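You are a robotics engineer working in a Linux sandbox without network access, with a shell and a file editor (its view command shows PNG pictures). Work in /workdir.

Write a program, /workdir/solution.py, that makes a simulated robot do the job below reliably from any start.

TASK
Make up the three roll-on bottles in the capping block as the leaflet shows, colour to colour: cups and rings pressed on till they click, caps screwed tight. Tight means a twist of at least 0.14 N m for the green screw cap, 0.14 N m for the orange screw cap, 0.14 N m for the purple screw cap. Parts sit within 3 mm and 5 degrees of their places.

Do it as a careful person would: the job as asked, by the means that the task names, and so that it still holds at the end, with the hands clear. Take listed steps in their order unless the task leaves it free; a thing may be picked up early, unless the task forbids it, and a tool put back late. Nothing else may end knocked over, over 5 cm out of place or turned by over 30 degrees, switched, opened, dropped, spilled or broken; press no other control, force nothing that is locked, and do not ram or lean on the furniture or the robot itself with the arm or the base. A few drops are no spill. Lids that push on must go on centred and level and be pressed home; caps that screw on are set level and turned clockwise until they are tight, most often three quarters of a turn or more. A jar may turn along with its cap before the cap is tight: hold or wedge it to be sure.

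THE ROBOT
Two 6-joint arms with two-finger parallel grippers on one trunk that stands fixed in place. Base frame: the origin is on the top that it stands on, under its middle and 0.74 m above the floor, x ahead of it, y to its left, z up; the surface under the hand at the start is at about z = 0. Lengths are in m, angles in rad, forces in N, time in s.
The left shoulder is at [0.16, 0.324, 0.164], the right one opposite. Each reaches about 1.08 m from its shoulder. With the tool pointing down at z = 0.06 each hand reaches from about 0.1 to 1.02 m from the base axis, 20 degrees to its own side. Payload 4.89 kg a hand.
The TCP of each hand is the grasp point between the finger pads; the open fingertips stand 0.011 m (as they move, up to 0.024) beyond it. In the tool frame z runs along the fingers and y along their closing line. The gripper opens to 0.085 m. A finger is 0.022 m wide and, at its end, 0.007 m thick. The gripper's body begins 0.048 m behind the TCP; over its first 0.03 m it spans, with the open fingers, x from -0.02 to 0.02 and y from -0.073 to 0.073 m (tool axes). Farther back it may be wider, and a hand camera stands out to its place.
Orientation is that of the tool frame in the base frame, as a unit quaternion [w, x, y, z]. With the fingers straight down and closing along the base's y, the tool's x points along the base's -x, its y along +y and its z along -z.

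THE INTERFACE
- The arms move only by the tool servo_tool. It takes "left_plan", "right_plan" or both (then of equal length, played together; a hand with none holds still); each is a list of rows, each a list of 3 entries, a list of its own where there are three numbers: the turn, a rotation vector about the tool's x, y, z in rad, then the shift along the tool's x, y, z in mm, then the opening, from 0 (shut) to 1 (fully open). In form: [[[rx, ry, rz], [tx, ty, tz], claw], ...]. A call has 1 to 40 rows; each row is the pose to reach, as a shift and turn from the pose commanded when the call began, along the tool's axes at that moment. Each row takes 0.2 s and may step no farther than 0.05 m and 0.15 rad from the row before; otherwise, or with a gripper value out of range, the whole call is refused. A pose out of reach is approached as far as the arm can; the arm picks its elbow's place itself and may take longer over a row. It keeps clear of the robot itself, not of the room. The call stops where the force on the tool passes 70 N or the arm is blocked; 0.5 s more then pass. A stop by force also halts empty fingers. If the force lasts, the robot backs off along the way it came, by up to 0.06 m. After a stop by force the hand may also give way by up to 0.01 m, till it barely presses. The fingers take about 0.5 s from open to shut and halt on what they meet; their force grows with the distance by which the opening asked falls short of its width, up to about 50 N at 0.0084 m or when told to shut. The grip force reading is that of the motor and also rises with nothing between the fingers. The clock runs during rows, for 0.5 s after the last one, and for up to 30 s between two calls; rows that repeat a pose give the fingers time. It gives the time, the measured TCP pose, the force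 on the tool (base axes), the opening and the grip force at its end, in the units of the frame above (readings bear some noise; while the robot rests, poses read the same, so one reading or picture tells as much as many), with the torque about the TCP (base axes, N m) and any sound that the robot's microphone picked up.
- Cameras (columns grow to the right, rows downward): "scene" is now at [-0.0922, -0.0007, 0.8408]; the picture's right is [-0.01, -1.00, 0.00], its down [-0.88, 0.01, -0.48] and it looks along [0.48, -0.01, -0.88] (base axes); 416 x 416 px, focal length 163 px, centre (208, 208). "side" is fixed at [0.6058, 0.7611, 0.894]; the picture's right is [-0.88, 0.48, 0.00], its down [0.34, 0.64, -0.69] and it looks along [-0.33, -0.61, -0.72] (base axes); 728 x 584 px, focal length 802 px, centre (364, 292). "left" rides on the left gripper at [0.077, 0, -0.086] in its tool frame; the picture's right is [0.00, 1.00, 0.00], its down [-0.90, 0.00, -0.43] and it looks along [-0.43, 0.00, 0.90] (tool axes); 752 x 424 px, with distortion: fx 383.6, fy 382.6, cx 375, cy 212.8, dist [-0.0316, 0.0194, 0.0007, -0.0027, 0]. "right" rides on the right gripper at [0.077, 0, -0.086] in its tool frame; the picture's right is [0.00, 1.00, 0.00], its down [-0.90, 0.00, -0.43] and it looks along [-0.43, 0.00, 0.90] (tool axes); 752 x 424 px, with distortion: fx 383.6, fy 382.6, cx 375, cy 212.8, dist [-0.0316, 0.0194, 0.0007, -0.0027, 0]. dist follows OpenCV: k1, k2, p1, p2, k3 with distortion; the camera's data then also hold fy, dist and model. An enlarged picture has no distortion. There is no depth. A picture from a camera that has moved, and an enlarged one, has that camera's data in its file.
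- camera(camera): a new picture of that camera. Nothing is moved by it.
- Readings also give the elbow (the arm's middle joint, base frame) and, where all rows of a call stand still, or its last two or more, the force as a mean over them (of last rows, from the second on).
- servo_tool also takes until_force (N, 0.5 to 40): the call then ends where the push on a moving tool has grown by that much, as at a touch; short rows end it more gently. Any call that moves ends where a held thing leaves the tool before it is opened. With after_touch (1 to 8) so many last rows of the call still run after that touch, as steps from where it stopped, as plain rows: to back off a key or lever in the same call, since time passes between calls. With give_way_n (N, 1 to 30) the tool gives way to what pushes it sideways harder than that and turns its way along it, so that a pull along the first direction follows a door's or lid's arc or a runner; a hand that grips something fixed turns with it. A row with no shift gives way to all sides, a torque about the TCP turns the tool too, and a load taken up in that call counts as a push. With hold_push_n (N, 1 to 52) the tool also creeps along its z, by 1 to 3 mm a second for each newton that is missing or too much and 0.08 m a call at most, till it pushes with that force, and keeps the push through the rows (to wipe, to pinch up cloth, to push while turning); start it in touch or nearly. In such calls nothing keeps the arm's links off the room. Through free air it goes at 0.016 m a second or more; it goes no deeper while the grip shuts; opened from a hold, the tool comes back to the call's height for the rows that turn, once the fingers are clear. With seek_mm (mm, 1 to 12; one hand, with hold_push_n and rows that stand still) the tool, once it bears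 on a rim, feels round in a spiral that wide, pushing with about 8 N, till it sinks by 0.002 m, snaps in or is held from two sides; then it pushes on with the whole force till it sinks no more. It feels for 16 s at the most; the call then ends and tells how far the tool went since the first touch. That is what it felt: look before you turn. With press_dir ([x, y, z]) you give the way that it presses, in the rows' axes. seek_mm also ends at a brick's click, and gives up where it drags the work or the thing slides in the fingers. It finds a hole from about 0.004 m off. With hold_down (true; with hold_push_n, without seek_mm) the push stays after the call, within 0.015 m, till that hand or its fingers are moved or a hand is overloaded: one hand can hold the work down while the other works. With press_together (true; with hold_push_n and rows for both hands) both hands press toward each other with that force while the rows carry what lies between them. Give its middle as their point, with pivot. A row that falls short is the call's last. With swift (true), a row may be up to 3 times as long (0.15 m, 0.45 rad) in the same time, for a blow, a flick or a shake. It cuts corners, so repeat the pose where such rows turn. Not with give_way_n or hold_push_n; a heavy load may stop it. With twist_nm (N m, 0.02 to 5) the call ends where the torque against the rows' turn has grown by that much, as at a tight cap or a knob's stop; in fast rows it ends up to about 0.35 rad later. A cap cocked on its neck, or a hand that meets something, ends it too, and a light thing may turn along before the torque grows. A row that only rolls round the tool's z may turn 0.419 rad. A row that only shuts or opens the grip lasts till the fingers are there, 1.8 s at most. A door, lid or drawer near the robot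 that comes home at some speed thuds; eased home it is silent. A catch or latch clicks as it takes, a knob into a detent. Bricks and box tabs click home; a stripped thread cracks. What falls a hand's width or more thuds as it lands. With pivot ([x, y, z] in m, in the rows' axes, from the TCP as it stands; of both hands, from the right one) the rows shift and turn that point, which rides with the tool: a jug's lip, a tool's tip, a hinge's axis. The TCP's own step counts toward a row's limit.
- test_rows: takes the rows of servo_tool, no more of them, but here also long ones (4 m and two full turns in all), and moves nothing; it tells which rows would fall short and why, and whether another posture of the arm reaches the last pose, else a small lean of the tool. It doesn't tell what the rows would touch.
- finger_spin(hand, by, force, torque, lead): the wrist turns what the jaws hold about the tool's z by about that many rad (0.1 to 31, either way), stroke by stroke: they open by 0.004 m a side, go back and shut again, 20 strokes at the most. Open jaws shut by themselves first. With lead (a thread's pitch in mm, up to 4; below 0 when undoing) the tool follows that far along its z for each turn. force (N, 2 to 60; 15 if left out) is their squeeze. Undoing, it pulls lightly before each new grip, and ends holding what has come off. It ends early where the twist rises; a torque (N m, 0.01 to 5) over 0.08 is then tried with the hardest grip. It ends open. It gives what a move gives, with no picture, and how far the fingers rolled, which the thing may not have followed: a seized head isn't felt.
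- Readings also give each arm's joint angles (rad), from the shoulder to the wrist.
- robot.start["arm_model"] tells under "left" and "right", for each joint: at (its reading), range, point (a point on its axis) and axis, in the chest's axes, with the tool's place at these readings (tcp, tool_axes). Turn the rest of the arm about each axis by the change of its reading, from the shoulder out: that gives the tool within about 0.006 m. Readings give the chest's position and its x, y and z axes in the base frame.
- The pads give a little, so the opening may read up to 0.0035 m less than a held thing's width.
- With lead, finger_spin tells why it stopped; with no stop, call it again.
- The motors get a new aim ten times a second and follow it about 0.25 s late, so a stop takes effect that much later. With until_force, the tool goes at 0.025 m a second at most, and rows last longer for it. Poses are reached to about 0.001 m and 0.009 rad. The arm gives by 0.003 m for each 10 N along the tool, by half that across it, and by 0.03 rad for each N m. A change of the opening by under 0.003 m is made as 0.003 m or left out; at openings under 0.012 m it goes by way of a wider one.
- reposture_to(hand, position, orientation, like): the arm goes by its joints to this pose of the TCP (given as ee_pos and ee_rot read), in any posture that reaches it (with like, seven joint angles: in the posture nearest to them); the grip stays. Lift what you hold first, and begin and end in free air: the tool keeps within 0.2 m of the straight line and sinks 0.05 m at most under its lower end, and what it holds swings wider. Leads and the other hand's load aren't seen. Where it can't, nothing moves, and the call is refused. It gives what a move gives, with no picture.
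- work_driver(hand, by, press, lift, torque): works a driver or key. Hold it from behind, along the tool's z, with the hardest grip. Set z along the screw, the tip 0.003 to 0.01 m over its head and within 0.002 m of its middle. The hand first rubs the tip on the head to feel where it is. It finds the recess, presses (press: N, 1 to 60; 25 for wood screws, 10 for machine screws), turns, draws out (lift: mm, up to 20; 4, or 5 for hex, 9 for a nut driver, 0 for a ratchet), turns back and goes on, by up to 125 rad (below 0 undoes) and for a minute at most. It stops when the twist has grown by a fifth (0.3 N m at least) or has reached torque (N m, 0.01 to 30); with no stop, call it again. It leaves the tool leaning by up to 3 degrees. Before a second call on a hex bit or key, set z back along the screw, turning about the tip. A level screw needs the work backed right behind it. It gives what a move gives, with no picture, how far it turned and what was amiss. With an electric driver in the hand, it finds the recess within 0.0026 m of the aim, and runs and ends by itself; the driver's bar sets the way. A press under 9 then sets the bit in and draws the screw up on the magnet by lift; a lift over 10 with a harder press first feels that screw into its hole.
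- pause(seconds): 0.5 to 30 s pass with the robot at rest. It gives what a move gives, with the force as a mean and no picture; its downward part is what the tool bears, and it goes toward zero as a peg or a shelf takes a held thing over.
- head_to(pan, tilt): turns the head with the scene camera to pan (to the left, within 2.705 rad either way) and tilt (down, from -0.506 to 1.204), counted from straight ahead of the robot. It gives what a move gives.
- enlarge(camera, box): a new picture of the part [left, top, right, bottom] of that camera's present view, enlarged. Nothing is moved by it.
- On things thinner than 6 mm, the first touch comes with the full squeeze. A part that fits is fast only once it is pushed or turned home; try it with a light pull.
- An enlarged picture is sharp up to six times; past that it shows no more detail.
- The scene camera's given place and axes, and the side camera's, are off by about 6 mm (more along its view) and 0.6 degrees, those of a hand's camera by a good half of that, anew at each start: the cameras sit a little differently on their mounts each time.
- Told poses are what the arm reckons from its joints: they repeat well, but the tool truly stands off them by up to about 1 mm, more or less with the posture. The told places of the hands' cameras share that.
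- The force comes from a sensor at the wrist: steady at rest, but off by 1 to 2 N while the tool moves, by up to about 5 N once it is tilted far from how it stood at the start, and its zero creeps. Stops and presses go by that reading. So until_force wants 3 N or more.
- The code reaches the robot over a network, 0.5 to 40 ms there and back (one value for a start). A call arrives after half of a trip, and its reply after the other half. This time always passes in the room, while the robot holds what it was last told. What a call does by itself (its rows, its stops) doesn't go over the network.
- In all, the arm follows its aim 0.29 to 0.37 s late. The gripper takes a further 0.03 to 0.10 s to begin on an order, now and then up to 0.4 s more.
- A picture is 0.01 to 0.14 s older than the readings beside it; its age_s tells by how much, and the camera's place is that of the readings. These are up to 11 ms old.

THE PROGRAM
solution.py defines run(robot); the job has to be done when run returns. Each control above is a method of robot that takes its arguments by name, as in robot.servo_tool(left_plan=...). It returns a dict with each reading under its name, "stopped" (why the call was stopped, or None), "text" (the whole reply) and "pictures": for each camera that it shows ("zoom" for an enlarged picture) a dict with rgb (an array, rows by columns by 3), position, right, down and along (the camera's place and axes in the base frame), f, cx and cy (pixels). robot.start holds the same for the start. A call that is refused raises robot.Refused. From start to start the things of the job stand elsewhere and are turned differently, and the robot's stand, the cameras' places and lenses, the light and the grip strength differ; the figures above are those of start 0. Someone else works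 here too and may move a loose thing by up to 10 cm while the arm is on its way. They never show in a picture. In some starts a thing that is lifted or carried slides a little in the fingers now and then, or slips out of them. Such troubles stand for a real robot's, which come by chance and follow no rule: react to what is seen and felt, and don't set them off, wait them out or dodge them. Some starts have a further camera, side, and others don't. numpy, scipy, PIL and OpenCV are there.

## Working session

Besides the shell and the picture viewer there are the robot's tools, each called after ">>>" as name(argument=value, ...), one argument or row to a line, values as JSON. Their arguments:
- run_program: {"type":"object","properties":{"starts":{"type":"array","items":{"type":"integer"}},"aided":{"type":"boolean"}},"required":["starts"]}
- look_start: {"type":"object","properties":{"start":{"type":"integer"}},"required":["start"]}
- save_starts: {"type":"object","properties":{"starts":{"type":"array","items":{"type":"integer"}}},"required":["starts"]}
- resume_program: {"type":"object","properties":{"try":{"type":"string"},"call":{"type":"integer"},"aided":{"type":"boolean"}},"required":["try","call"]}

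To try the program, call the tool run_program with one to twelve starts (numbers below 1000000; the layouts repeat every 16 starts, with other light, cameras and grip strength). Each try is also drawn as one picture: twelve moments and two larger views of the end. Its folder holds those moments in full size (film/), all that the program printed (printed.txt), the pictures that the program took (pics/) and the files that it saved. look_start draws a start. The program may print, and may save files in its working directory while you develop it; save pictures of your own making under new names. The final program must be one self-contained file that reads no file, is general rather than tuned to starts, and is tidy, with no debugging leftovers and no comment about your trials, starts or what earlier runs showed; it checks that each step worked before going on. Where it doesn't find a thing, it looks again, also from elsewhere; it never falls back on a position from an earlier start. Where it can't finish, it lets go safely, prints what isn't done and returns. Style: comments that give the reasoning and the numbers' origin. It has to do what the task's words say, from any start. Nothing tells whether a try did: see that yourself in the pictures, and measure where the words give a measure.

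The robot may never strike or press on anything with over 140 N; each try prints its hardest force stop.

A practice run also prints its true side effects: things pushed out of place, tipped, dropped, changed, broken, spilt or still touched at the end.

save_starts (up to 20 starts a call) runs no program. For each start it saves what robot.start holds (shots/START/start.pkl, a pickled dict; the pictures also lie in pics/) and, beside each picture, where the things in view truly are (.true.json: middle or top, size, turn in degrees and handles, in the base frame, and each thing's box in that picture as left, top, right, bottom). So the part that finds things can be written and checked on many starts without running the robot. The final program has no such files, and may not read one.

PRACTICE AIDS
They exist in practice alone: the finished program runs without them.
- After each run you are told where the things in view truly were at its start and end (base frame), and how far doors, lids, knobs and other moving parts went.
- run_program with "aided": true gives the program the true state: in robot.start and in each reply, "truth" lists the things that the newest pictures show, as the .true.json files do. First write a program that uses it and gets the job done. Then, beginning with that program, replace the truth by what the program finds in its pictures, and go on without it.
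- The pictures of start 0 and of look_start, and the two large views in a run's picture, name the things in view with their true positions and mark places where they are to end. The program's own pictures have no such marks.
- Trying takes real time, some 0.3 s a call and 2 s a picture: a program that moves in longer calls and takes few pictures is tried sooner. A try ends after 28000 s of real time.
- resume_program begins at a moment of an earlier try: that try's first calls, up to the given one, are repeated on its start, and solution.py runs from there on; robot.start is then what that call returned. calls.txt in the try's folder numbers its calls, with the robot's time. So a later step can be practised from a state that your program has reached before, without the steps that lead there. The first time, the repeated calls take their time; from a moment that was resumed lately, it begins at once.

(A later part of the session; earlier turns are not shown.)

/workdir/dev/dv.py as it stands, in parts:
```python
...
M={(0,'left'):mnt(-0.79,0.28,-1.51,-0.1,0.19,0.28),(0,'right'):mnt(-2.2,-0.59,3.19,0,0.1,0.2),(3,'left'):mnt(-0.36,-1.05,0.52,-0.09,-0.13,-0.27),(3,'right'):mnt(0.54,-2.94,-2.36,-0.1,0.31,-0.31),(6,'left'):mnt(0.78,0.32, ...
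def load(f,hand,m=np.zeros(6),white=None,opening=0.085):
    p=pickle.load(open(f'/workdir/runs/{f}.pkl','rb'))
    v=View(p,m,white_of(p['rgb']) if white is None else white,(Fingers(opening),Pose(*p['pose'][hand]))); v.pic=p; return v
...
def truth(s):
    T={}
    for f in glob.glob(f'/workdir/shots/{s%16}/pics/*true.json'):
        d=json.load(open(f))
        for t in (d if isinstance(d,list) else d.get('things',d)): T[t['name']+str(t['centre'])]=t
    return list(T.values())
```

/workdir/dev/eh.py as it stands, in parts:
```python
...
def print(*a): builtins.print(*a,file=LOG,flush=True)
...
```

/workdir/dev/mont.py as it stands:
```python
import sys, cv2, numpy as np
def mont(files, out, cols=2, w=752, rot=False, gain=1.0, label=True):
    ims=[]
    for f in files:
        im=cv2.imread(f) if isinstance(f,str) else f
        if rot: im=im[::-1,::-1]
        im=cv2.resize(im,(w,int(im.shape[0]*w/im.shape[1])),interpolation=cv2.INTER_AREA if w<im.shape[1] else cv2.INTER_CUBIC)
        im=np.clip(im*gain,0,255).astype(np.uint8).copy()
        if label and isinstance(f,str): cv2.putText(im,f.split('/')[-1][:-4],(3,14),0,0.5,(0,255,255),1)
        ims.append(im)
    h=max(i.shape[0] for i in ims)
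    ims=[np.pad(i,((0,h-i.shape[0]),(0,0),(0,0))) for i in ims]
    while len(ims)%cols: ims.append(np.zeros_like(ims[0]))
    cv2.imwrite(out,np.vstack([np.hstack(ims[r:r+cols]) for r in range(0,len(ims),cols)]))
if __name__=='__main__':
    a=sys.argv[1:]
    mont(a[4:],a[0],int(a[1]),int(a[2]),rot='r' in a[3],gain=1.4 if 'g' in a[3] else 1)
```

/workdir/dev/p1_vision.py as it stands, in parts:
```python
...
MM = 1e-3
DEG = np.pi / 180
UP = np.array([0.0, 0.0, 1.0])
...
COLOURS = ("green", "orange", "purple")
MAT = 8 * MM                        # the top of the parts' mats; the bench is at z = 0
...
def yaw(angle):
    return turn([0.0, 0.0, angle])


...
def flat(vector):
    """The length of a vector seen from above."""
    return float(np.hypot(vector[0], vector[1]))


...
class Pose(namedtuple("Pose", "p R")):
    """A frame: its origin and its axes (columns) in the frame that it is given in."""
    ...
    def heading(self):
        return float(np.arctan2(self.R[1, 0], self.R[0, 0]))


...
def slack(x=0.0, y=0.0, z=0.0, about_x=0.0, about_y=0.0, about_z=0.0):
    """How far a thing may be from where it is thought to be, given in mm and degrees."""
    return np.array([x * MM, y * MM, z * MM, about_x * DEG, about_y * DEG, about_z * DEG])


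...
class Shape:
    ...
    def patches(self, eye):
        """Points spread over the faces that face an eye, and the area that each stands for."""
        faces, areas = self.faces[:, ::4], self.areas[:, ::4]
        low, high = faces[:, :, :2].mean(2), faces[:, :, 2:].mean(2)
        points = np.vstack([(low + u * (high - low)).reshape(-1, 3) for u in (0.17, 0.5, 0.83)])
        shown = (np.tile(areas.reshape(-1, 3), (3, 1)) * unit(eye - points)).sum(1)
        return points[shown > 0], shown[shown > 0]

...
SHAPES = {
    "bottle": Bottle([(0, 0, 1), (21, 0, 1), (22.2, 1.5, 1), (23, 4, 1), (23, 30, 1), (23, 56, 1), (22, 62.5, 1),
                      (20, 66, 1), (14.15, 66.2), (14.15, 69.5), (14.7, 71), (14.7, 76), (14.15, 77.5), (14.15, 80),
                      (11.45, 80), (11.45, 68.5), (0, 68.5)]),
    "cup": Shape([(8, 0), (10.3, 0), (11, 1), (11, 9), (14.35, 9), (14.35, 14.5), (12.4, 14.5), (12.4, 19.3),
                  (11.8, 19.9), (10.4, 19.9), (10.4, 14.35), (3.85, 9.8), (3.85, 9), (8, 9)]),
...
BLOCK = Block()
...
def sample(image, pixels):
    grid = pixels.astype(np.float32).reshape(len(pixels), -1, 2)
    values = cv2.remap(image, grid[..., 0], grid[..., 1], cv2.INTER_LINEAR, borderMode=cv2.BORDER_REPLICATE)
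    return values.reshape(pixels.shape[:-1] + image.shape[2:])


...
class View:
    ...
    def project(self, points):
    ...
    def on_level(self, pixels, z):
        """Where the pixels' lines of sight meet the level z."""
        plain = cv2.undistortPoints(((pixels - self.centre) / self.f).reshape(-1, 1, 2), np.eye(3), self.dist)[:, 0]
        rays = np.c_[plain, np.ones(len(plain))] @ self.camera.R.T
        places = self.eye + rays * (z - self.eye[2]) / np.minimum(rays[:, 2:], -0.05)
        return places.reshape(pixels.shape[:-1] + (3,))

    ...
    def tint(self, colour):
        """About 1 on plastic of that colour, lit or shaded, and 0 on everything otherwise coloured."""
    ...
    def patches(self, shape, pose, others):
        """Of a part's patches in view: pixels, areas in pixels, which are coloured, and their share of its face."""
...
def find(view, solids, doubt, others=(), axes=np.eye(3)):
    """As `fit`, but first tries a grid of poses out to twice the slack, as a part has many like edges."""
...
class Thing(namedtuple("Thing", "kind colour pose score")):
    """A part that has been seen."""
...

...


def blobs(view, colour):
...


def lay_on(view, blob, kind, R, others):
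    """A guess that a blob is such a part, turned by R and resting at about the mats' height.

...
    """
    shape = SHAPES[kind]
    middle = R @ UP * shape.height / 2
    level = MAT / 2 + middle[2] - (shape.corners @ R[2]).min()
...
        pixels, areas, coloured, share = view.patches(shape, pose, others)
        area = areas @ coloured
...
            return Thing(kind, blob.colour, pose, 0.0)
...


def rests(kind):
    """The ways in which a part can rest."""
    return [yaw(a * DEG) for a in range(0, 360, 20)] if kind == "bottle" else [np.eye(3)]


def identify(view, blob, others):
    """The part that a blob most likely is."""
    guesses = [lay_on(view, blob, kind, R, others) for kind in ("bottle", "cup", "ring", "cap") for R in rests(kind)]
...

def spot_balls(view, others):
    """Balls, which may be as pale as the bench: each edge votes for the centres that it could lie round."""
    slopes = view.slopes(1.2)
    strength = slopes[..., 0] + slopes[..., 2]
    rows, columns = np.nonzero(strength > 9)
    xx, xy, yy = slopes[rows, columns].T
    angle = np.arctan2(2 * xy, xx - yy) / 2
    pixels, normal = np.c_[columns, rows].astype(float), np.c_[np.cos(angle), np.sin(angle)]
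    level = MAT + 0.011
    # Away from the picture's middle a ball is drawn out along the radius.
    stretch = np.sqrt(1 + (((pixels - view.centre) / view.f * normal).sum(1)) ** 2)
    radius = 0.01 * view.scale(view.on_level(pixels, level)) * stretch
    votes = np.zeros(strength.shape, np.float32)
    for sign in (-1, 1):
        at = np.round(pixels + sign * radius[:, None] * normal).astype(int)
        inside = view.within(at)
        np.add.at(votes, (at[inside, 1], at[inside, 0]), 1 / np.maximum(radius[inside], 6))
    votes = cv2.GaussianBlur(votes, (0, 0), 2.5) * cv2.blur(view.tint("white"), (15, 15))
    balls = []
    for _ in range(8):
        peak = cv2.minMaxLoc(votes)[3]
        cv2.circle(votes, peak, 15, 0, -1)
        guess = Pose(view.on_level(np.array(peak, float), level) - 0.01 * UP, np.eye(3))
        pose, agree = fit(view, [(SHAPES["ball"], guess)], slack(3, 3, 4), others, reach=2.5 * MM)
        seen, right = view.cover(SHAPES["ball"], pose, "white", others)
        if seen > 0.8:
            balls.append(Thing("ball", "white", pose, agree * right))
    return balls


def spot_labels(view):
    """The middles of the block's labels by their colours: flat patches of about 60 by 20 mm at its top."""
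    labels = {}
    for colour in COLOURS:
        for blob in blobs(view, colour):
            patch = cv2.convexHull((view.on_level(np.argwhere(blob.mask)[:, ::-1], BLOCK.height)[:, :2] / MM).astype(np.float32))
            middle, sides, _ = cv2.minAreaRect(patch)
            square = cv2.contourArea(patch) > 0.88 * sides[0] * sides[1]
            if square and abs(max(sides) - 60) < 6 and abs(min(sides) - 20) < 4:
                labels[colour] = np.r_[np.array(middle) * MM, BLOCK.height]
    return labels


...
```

View /workdir/view/a.png

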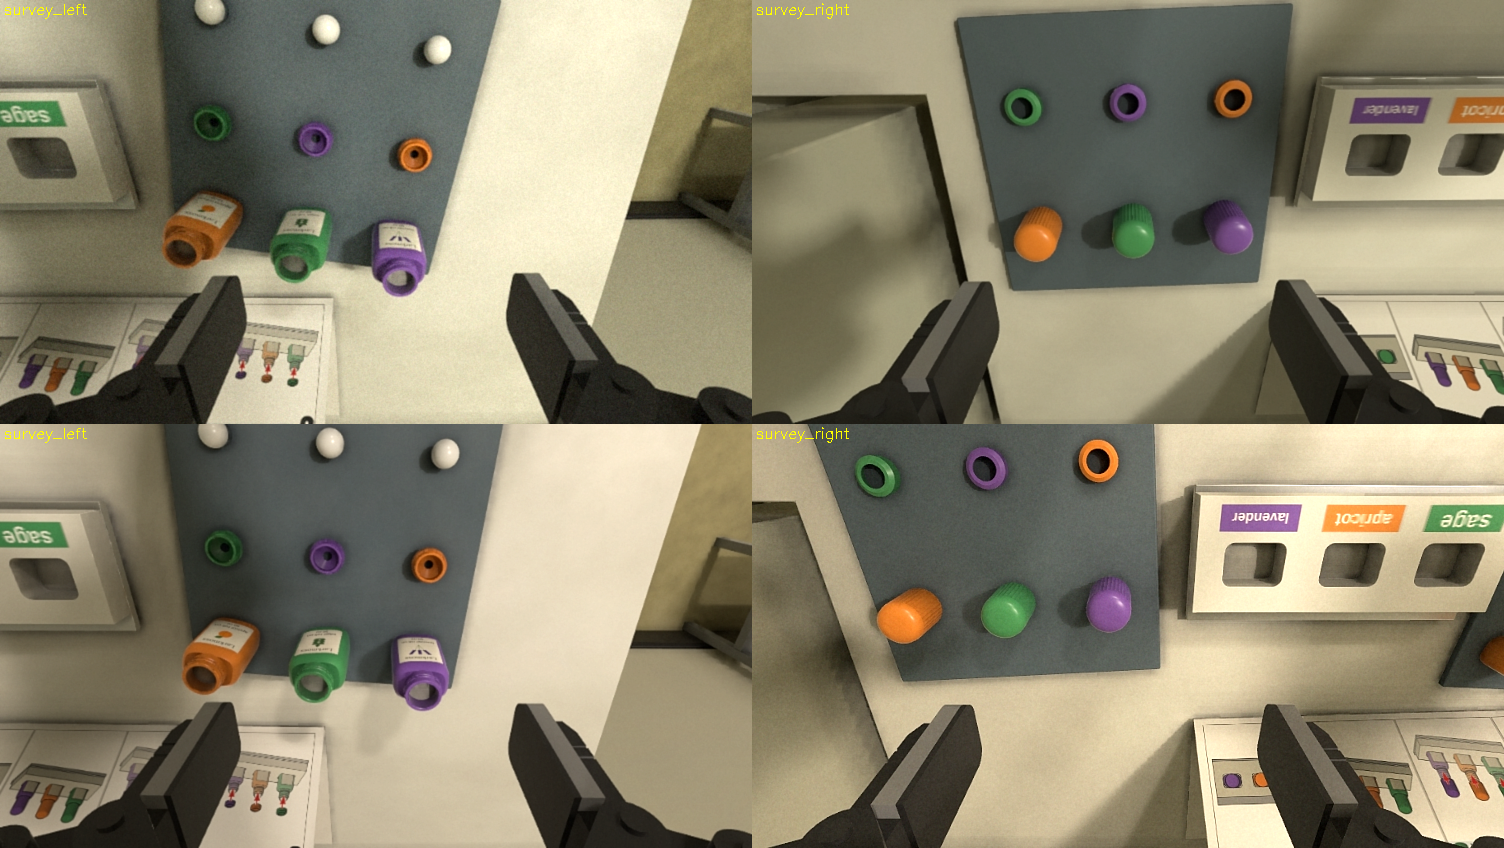

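```bash
cd /workdir && python - <<'E'
import re
s=open('dev/p1_vision.py').read()
a=s.index('Blob = namedtuple'); b=s.index('def spot_balls')
new='''Blob = namedtuple("Blob", "colour centre area mask")


def blobs(view, colour):
    """The patches of a colour, less the pixel by which blur spreads them over the dark mats."""
    inner = cv2.erode(view.tint(colour), cv2.getStructuringElement(cv2.MORPH_CROSS, (3, 3)))
    _, numbers, stats, centres = cv2.connectedComponentsWithStats((inner > 0.6).astype(np.uint8))
    return [Blob(colour, centres[k], stats[k, cv2.CC_STAT_AREA], (numbers == k).astype(np.float32))
            for k in range(1, len(stats)) if stats[k, cv2.CC_STAT_AREA] > 100]


def lay_on(view, blob, kind, R, others):
    """A guess that a blob is such a part, turned by R and resting at about the mats' height.

    Its score is the share of their joint area that the blob and the part's coloured faces have in common.
    """
    shape = SHAPES[kind]
    middle = R @ UP * shape.height / 2
    level = MAT / 2 + middle[2] - (shape.corners @ R[2]).min()
    pose, score = Pose(view.on_level(blob.centre, level) - middle, R), 0.0
    for reach in (16, 4):
        pixels, areas, coloured, share = view.patches(shape, pose, others)
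        area = areas @ coloured
        if share < 0.5 or not 0.4 < area / blob.area < 2.5:
            return Thing(kind, blob.colour, pose, 0.0)
        shifts = np.array(list(product(np.linspace(-reach, reach, 9), repeat=2)))
        common = sample(blob.mask, pixels + shifts[:, None]) @ (areas * coloured)
        common -= 0.01 * np.linalg.norm(shifts, axis=1)
        centre = view.project(pose.p + middle) + shifts[common.argmax()]
        pose, score = Pose(view.on_level(centre, level) - middle, R), common.max() / (area + blob.area - common.max())
    return Thing(kind, blob.colour, pose, score)


def rests(kind):
    """The ways in which a part can rest."""
    return [yaw(a * DEG) for a in range(0, 360, 20)] if kind == "bottle" else [np.eye(3)]


def identify(view, blob, others):
    """The part that a blob most likely is."""
    guesses = [lay_on(view, blob, kind, R, others) for kind in ("bottle", "cup", "ring", "cap") for R in rests(kind)]
    things = [guesses[0]._replace(score=0.0)]
    for guess in sorted(guesses, key=lambda thing: -thing.score)[:3]:
        if guess.score > 0.45:
            doubt = slack(2, 2, 3, about_z=8 * (guess.kind == "bottle"))
            pose, agree = find(view, [guess.solid], doubt, others)
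            things.append(guess._replace(pose=pose, score=guess.score * agree))
    return max(things, key=lambda thing: thing.score)


'''
s=s[:a]+new+s[b:]
s=s.replace("view.on_level(blob.pixels, BLOCK.height)[:, :2]","view.on_level(np.argwhere(blob.mask)[:, ::-1], BLOCK.height)[:, :2]")
open('dev/p1_vision.py','w').write(s)
E
cat > dev/t8.py <<'E'
from dv import *
for f,s in [(f'005_start{s}',s) for s in (0,3,6)]+[(f'006_start{s}',s) for s in (3,)]:
  T=truth(s)
  for h in ('left','right'):
    v=load(f'{f}/survey_{h}',h,M.get((s,h),np.zeros(6))); t=time.time()
    th=[identify(v,o,[]) for c in COLOURS for o in blobs(v,c)]; th=[x for x in th if x.score>0]; t1=time.time()
    print(f,h,round(t1-t,1))
    for x in th:
        n=min(T,key=lambda t:np.linalg.norm(np.array(t['centre'])-x.middle)); d=(x.middle-n['centre'])/MM
        print('   ',x.kind,x.colour,round(x.score,2),n['name'] if flat(d)<15 else 'FALSE',np.round(d,1),round(x.pose.heading()/DEG-n['yaw']-90) if x.kind=='bottle' else '')
E
cd dev && python t8.py
```

```text
005_start0 left 9.5
    cup green 0.51 green ball cup [ 1.1 -1.3 -3.5] 
    bottle green 0.47 green roll-on bottle [ 1.1  0.2 -1.4] 0
    cup orange 0.5 orange ball cup [ 1.2  0.  -2.8] 
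    bottle orange 0.51 orange roll-on bottle [ 0.6 -0.7 -1.1] 0
    cup purple 0.55 purple ball cup [ 0.8 -0.7 -4. ] 
    bottle purple 0.43 purple roll-on bottle [ 0.3  0.2 -1. ] -1
005_start0 right 9.6
    ring green 0.5 green snap ring [ 0.3 -1.1 -3.8] 
    cap green 0.63 green screw cap [-0.6  0.7  1.4] 
    ring orange 0.47 orange snap ring [ 0.1  0.6 -2.9] 
    cup orange 0.19 FALSE [  9.2 203.9  -0.9] 
    cap orange 0.74 orange screw cap [1.1 0.6 0.2] 
    ring purple 0.54 purple snap ring [ 0.2 -0.2 -3.4] 
    cap purple 0.68 purple screw cap [0.1 1.2 0.2] 
005_start3 left 9.9
    cup green 0.46 green ball cup [ 1.1 -0.6 -3.8] 
    bottle green 0.44 green roll-on bottle [ 0.4  0.7 -0.6] 0
    cup orange 0.48 orange ball cup [ 0.8  1.3 -3.3] 
    bottle orange 0.52 orange roll-on bottle [ 0.7  0.6 -1.7] 0
    cup purple 0.53 purple ball cup [ 1.5  0.4 -4. ] 
    bottle purple 0.45 purple roll-on bottle [ 1.6  1.6 -3.4] 0
005_start3 right 7.6
    ring green 0.52 green snap ring [ 0.9 -0.6 -4.2] 
    cap green 0.6 green screw cap [-0.6  0.6  1. ] 
    ring orange 0.49 orange snap ring [-0.   1.2 -2.6] 
    cap orange 0.73 orange screw cap [ 0.7  0.3 -0.1] 
    ring purple 0.57 purple snap ring [-0.2  0.4 -2.9] 
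    cap purple 0.62 purple screw cap [-0.2  0.9  0.6] 
005_start6 left 9.0
    cup green 0.51 green ball cup [ 0.8 -0.5 -2.9] 
    bottle green 0.46 green roll-on bottle [ 1.4  0.3 -1.4] 0
    cup orange 0.51 orange ball cup [ 0.9  0.7 -2.8] 
    bottle orange 0.5 orange roll-on bottle [ 0.7  0.3 -1.7] 0
    cup purple 0.57 purple ball cup [ 1.1 -0.1 -3.6] 
    bottle purple 0.44 purple roll-on bottle [ 0.9  0.4 -0.6] 0
005_start6 right 8.0
    ring green 0.49 green snap ring [ 1.4 -0.5 -4. ] 
    cap green 0.63 green screw cap [ 1.  -0.1 -0.5] 
    ring orange 0.49 orange snap ring [ 0.6  0.5 -2.8] 
    cap orange 0.75 orange screw cap [ 1.5 -0.4 -1. ] 
    ring purple 0.53 purple snap ring [ 1.2  0.1 -4.3] 
    cap purple 0.62 purple screw cap [1.4 0.1 0. ] 
006_start3 left 8.5
    cup green 0.43 green ball cup [ 1.3 -1.1 -4.8] 
    bottle green 0.38 green roll-on bottle [ 0.6  0.1 -1.4] -3
    cup orange 0.41 orange ball cup [ 0.5  0.4 -3.8] 
    bottle orange 0.47 orange roll-on bottle [ 0.3  0.1 -1.1] -1
    cup purple 0.42 purple ball cup [ 1.5 -0.3 -4. ] 
    bottle purple 0.45 purple roll-on bottle [ 1.5  1.5 -4. ] 0
006_start3 right 9.8
    ring green 0.48 green snap ring [ 0.7 -1.2 -4.1] 
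    cap green 0.63 green screw cap [-0.5  0.6  1. ] 
    ring orange 0.6 orange snap ring [-0.1  0.8 -2. ] 
    cap orange 0.75 orange screw cap [ 0.7  0.1 -0.2] 
    ring purple 0.6 purple snap ring [-0.2 -0.  -3.1] 
    cap purple 0.61 purple screw cap [-0.1  0.9  0.1] 
```

```bash
cd /workdir
python - <<'E'
import pickle,numpy as np
for s in (0,3):
  S=pickle.load(open(f'shots/{s}/start.pkl','rb'))
  print([k for k in S]); 
  for h in ('left','right'):
    m=S['arm_model'][h]
    if s==0: print(h,m)
  print(S['chest position'],S['chest axes'])
p=S['pictures']['left']; print({k:v for k,v in p.items() if k!='rgb'})
E
grep -l finger_spin runs/*/solution.py; cat dev/e8.py; tail -30 runs/014_start0/log.txt | cut -c1-220
```

```text
['stopped', 'text', 't', 'left_ee_pos', 'left_ee_rot', 'left_ft_force', 'left_ft_torque', 'left_opening', 'left_grasp_force', 'left_joint angles', 'left_elbow', 'right_ee_pos', 'right_ee_rot', 'right_ft_force', 'right_ft_torque', 'right_opening', 'right_grasp_force', 'right_joint angles', 'right_elbow', 'chest position', 'chest axes', 'head pan, tilt', 'pictures', 'arm_model']
left {'at': [-0.80512, -0.13352, 0.0, 1.83609, 1.70344, 1.57045, -0.80617], 'range': [[-2.96706, 2.96706], [-1.65806, 1.95477], [0.0, 0.0], [0.03491, 2.86234], [-1.15192, 4.76475], [-2.96706, 2.96706], [-3.05433, 3.05433]], 'point': [[0.06, 0.42, 0.0], [0.1595, 0.3244, 0.0], [0.1595, 0.3244, 0.0], [0.0258, 0.3744, 0.4213], [0.2951, 0.6545, 0.3697], [0.3867, 0.5665, 0.3697], [0.4561, 0.6386, 0.2698]], 'axis': [[0.0, 0.0, -1.0], [-0.7209, 0.693, 0.0], [0.0, 0.0, 0.0], [-0.7209, 0.693, 0.0], [0.7209, -0.693, 0.0], [0.693, 0.7209, 0.0008], [-0.0008, -0.0004, 1.0]], 'slides': [False, False, False, False, False, False, False], 'tcp': [0.4562, 0.6387, 0.1278], 'tool_axes': [[-1.0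, 0.0011, -0.0008], [0.0011, 1.0, 0.0004], [0.0008, 0.0004, -1.0]]}
right {'at': [0.64787, 0.30299, 0.0, 1.37864, 1.68354, 1.57237, 0.64368], 'range': [[-2.96706, 2.96706], [-1.65806, 1.95477], [0.0, 0.0], [0.03491, 2.86234], [-1.15192, 4.76475], [-2.96706, 2.96706], [-3.05433, 3.05433]], 'point': [[0.06, -0.42, 0.0], [-0.0233, -0.31, 0.0], [-0.0233, -0.31, 0.0], [0.1569, -0.3379, 0.4057], [0.4675, -0.1028, 0.3624], [0.3909, -0.0015, 0.3624], [0.4709, 0.0588, 0.2626]], 'axis': [[0.0, 0.0, 1.0], [-0.6035, 0.7974, 0.0], [0.0, 0.0, 0.0], [-0.6035, 0.7974, 0.0], [0.6035, -0.7974, 0.0], [-0.7974, -0.6035, -0.0021], [0.0026, 0.0, -1.0]], 'slides': [False, False, False, False, False, False, False], 'tcp': [0.4712, 0.0588, 0.1205], 'tool_axes': [[-1.0, -0.0042, -0.0026], [-0.0042, 1.0, 0.0], [0.0026, 0.0, -1.0]]}
[0.0, -0.0001, 0.164] [[1.0, -0.0004, 0.0], [0.0004, 1.0, 0.0], [0.0, 0.0, 1.0]]
['stopped', 'text', 't', 'left_ee_pos', 'left_ee_rot', 'left_ft_force', 'left_ft_torque', 'left_opening', 'left_grasp_force', 'left_joint angles', 'left_elbow', 'right_ee_pos', 'right_ee_rot', 'right_ft_force', 'right_ft_torque', 'right_opening', 'right_grasp_force', 'right_joint angles', 'right_elbow', 'chest position', 'chest axes', 'pictures', 'arm_model']
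[0.0, -0.0002, 0.164] [[1.0, -0.0004, 0.0], [0.0004, 1.0, 0.0], [0.0, 0.0, 1.0]]
{'position': array([0.4034, 0.5492, 0.3919]), 'right': array([-7.0e-04,  1.0e+00,  1.1e-03]), 'down': array([9.020e-01, 2.000e-04, 4.317e-01]), 'along': array([ 0.4317,  0.0013, -0.902 ]), 'f': 383.6, 'cx': 375.0, 'cy': 212.8, 'fy': 382.6, 'dist': array([-0.0316,  0.0194,  0.0007, -0.0027,  0.    ]), 'model': 'radial', 'age_s': 0.102}
def run(robot):
    b = Bot(robot); h='right'; cl=0.033/0.085
    b.show(h,'start')
    if abs(b.pose(h)[0][2]-0.124)>0.003: return
    def back():
        b.call('servo_tool',right_plan=[[[0,0,0],[0,0,-1],0.55]]*3)
        b.call('servo_tool',right_plan=[[[0,0,-0.4*(k+1)],[0,0,0],0.55] for k in range(10)])
        b.call('servo_tool',right_plan=[[[0,0,0],[0,0,0],cl]]*4)
    back()
    tot=0; n=0
    for i in range(30):
        a=0.3 if n==0 else 0.1
        r=b.call('servo_tool',right_plan=[[[0,0,a/2],[0,0,0],cl],[[0,0,a],[0,0,0],cl],[[0,0,a],[0,0,0],cl]],hold_push_n=4); tot+=a
        b.sync(h); L=b.last; R=b.pose(h)[1]
        print(f"{tot:.1f} t={L['t']} p={L[h+'_ee_pos']} yaw={np.degrees(np.arctan2(-R[1,0],-R[0,0])):.1f} F={L[h+'_ft_force']} T={L[h+'_ft_torque']} op={L[h+'_opening']} g={L[h+'_grasp_force']} {L['stopped']} {L.get('heard')}")
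        if abs(L[h+'_ft_torque'][2])>0.06: n+=1
        if i%3==2 or n: where(b,h,'purple scr',f'cap{i}')
        if n==8:
            cl=0.029/0.085; b.call('servo_tool',right_plan=[[[0,0,0],[0,0,0],cl]]*4)
        if n>=14: break
        if any('reach' in k for k in L): back()
    b.call('servo_tool',right_plan=[[[0,0,0],[0,0,-1],0.55]]*3)
    b.call('servo_tool',right_plan=[[[0,0,0],[0,0,-40],0.55]]*3); where(b,h,'purple','end'); b.zoom(h,'end_z',[0.345,-0.128,0.09],0.045)
3.0 t=187.1 p=[0.3455, -0.1276, 0.1219] yaw=-40.5 F=[0.8, -0.5, 5.6] T=[-0.06, 0.16, 0.1] op=0.0355 g=18.8 None None
   truth {'name': 'purple screw cap', 'centre': [0.345, -0.128, 0.102], 'yaw': 88.0, 'tilt': 0, 'foot_top_z': [0.08, 0.124]}
3.1 t=188.4 p=[0.3454, -0.1277, 0.1218] yaw=-46.1 F=[2.8, -0.2, 2.9] T=[-0.02, -0.06, 0.16] op=0.0355 g=18.0 None None
   truth {'name': 'purple screw cap', 'centre': [0.345, -0.128, 0.102], 'yaw': 82.0, 'tilt': 0, 'foot_top_z': [0.08, 0.124]}
3.2 t=189.6 p=[0.3452, -0.1277, 0.1218] yaw=-52.0 F=[2.7, -0.1, 3.3] T=[-0.06, 0.01, 0.22] op=0.0355 g=18.8 None None
   truth {'name': 'purple screw cap', 'centre': [0.345, -0.128, 0.102], 'yaw': 76.0, 'tilt': 0, 'foot_top_z': [0.08, 0.124]}
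3.3 t=190.9 p=[0.3452, -0.1278, 0.1217] yaw=-57.1 F=[2.7, -0.3, 3.1] T=[-0.02, -0.02, 0.25] op=0.0355 g=18.4 None None
   truth {'name': 'purple screw cap', 'centre': [0.345, -0.128, 0.102], 'yaw': 71.0, 'tilt': 0, 'foot_top_z': [0.08, 0.124]}
3.4 t=192.2 p=[0.3451, -0.1274, 0.1215] yaw=-63.0 F=[2.0, 0.6, 5.3] T=[-0.03, 0.06, 0.26] op=0.0359 g=19.1 None None
   truth {'name': 'purple screw cap', 'centre': [0.345, -0.128, 0.102], 'yaw': 68.0, 'tilt': 0, 'foot_top_z': [0.08, 0.124]}
3.5 t=193.5 p=[0.345, -0.1275, 0.1211] yaw=-69.1 F=[0.8, 2.1, 3.0] T=[-0.01, 0.06, 0.19] op=0.0359 g=19.6 None None
   truth {'name': 'purple screw cap', 'centre': [0.345, -0.128, 0.102], 'yaw': 68.0, 'tilt': 0, 'foot_top_z': [0.08, 0.124]}
3.6 t=194.7 p=[0.345, -0.1273, 0.1207] yaw=-74.7 F=[0.7, 0.9, 3.2] T=[-0.07, 0.06, 0.12] op=0.0355 g=17.9 None None
   truth {'name': 'purple screw cap', 'centre': [0.345, -0.128, 0.102], 'yaw': 68.0, 'tilt': 0, 'foot_top_z': [0.08, 0.124]}
3.7 t=196.0 p=[0.3451, -0.1281, 0.1207] yaw=-80.0 F=[2.7, 0.0, 3.4] T=[-0.12, -0.01, 0.31] op=0.0355 g=17.8 None None
   truth {'name': 'purple screw cap', 'centre': [0.344, -0.128, 0.102], 'yaw': 68.0, 'tilt': 0, 'foot_top_z': [0.08, 0.124]}
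3.8 t=198.9 p=[0.3453, -0.1277, 0.1204] yaw=-85.5 F=[1.7, 1.0, 3.1] T=[-0.08, 0.12, 0.42] op=0.0359 g=29.7 None None
   truth {'name': 'purple screw cap', 'centre': [0.345, -0.128, 0.102], 'yaw': 67.0, 'tilt': 0, 'foot_top_z': [0.08, 0.124]}
3.9 t=200.2 p=[0.345, -0.1271, 0.12] yaw=-91.6 F=[1.5, 1.0, 3.2] T=[-0.08, 0.06, 0.29] op=0.0359 g=30.3 None None
   truth {'name': 'purple screw cap', 'centre': [0.345, -0.128, 0.102], 'yaw': 68.0, 'tilt': 0, 'foot_top_z': [0.08, 0.124]}
4.0 t=201.4 p=[0.3451, -0.127, 0.1197] yaw=-97.4 F=[1.3, 0.9, 2.9] T=[-0.09, 0.05, 0.25] op=0.0355 g=28.8 None None
   truth {'name': 'purple screw cap', 'centre': [0.345, -0.128, 0.102], 'yaw': 68.0, 'tilt': 0, 'foot_top_z': [0.08, 0.124]}
4.1 t=202.7 p=[0.3448, -0.127, 0.1197] yaw=-102.5 F=[3.7, 1.6, 4.0] T=[-0.01, -0.04, 0.55] op=0.0355 g=28.4 None None
   truth {'name': 'purple screw cap', 'centre': [0.344, -0.128, 0.102], 'yaw': 67.0, 'tilt': 0, 'foot_top_z': [0.08, 0.124]}
4.2 t=204.0 p=[0.3452, -0.1271, 0.1194] yaw=-108.7 F=[3.7, 0.5, 2.9] T=[-0.07, -0.01, 0.42] op=0.0359 g=30.7 None None
   truth {'name': 'purple screw cap', 'centre': [0.344, -0.128, 0.102], 'yaw': 68.0, 'tilt': 0, 'foot_top_z': [0.08, 0.124]}
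4.3 t=205.3 p=[0.3453, -0.1276, 0.1191] yaw=-114.4 F=[2.2, 0.9, 3.3] T=[-0.07, 0.13, 0.29] op=0.0359 g=30.8 None None
   truth {'name': 'purple screw cap', 'centre': [0.345, -0.128, 0.102], 'yaw': 68.0, 'tilt': 0, 'foot_top_z': [0.08, 0.124]}
   truth {'name': 'purple roll-on bottle', 'centre': [0.345, -0.128, 0.054], 'yaw': -100.0, 'tilt': 0, 'foot_top_z': [0.014, 0.094]}
   truth {'name': 'purple screw cap', 'centre': [0.345, -0.128, 0.102], 'yaw': 68.0, 'tilt': 0, 'foot_top_z': [0.08, 0.124]}
```

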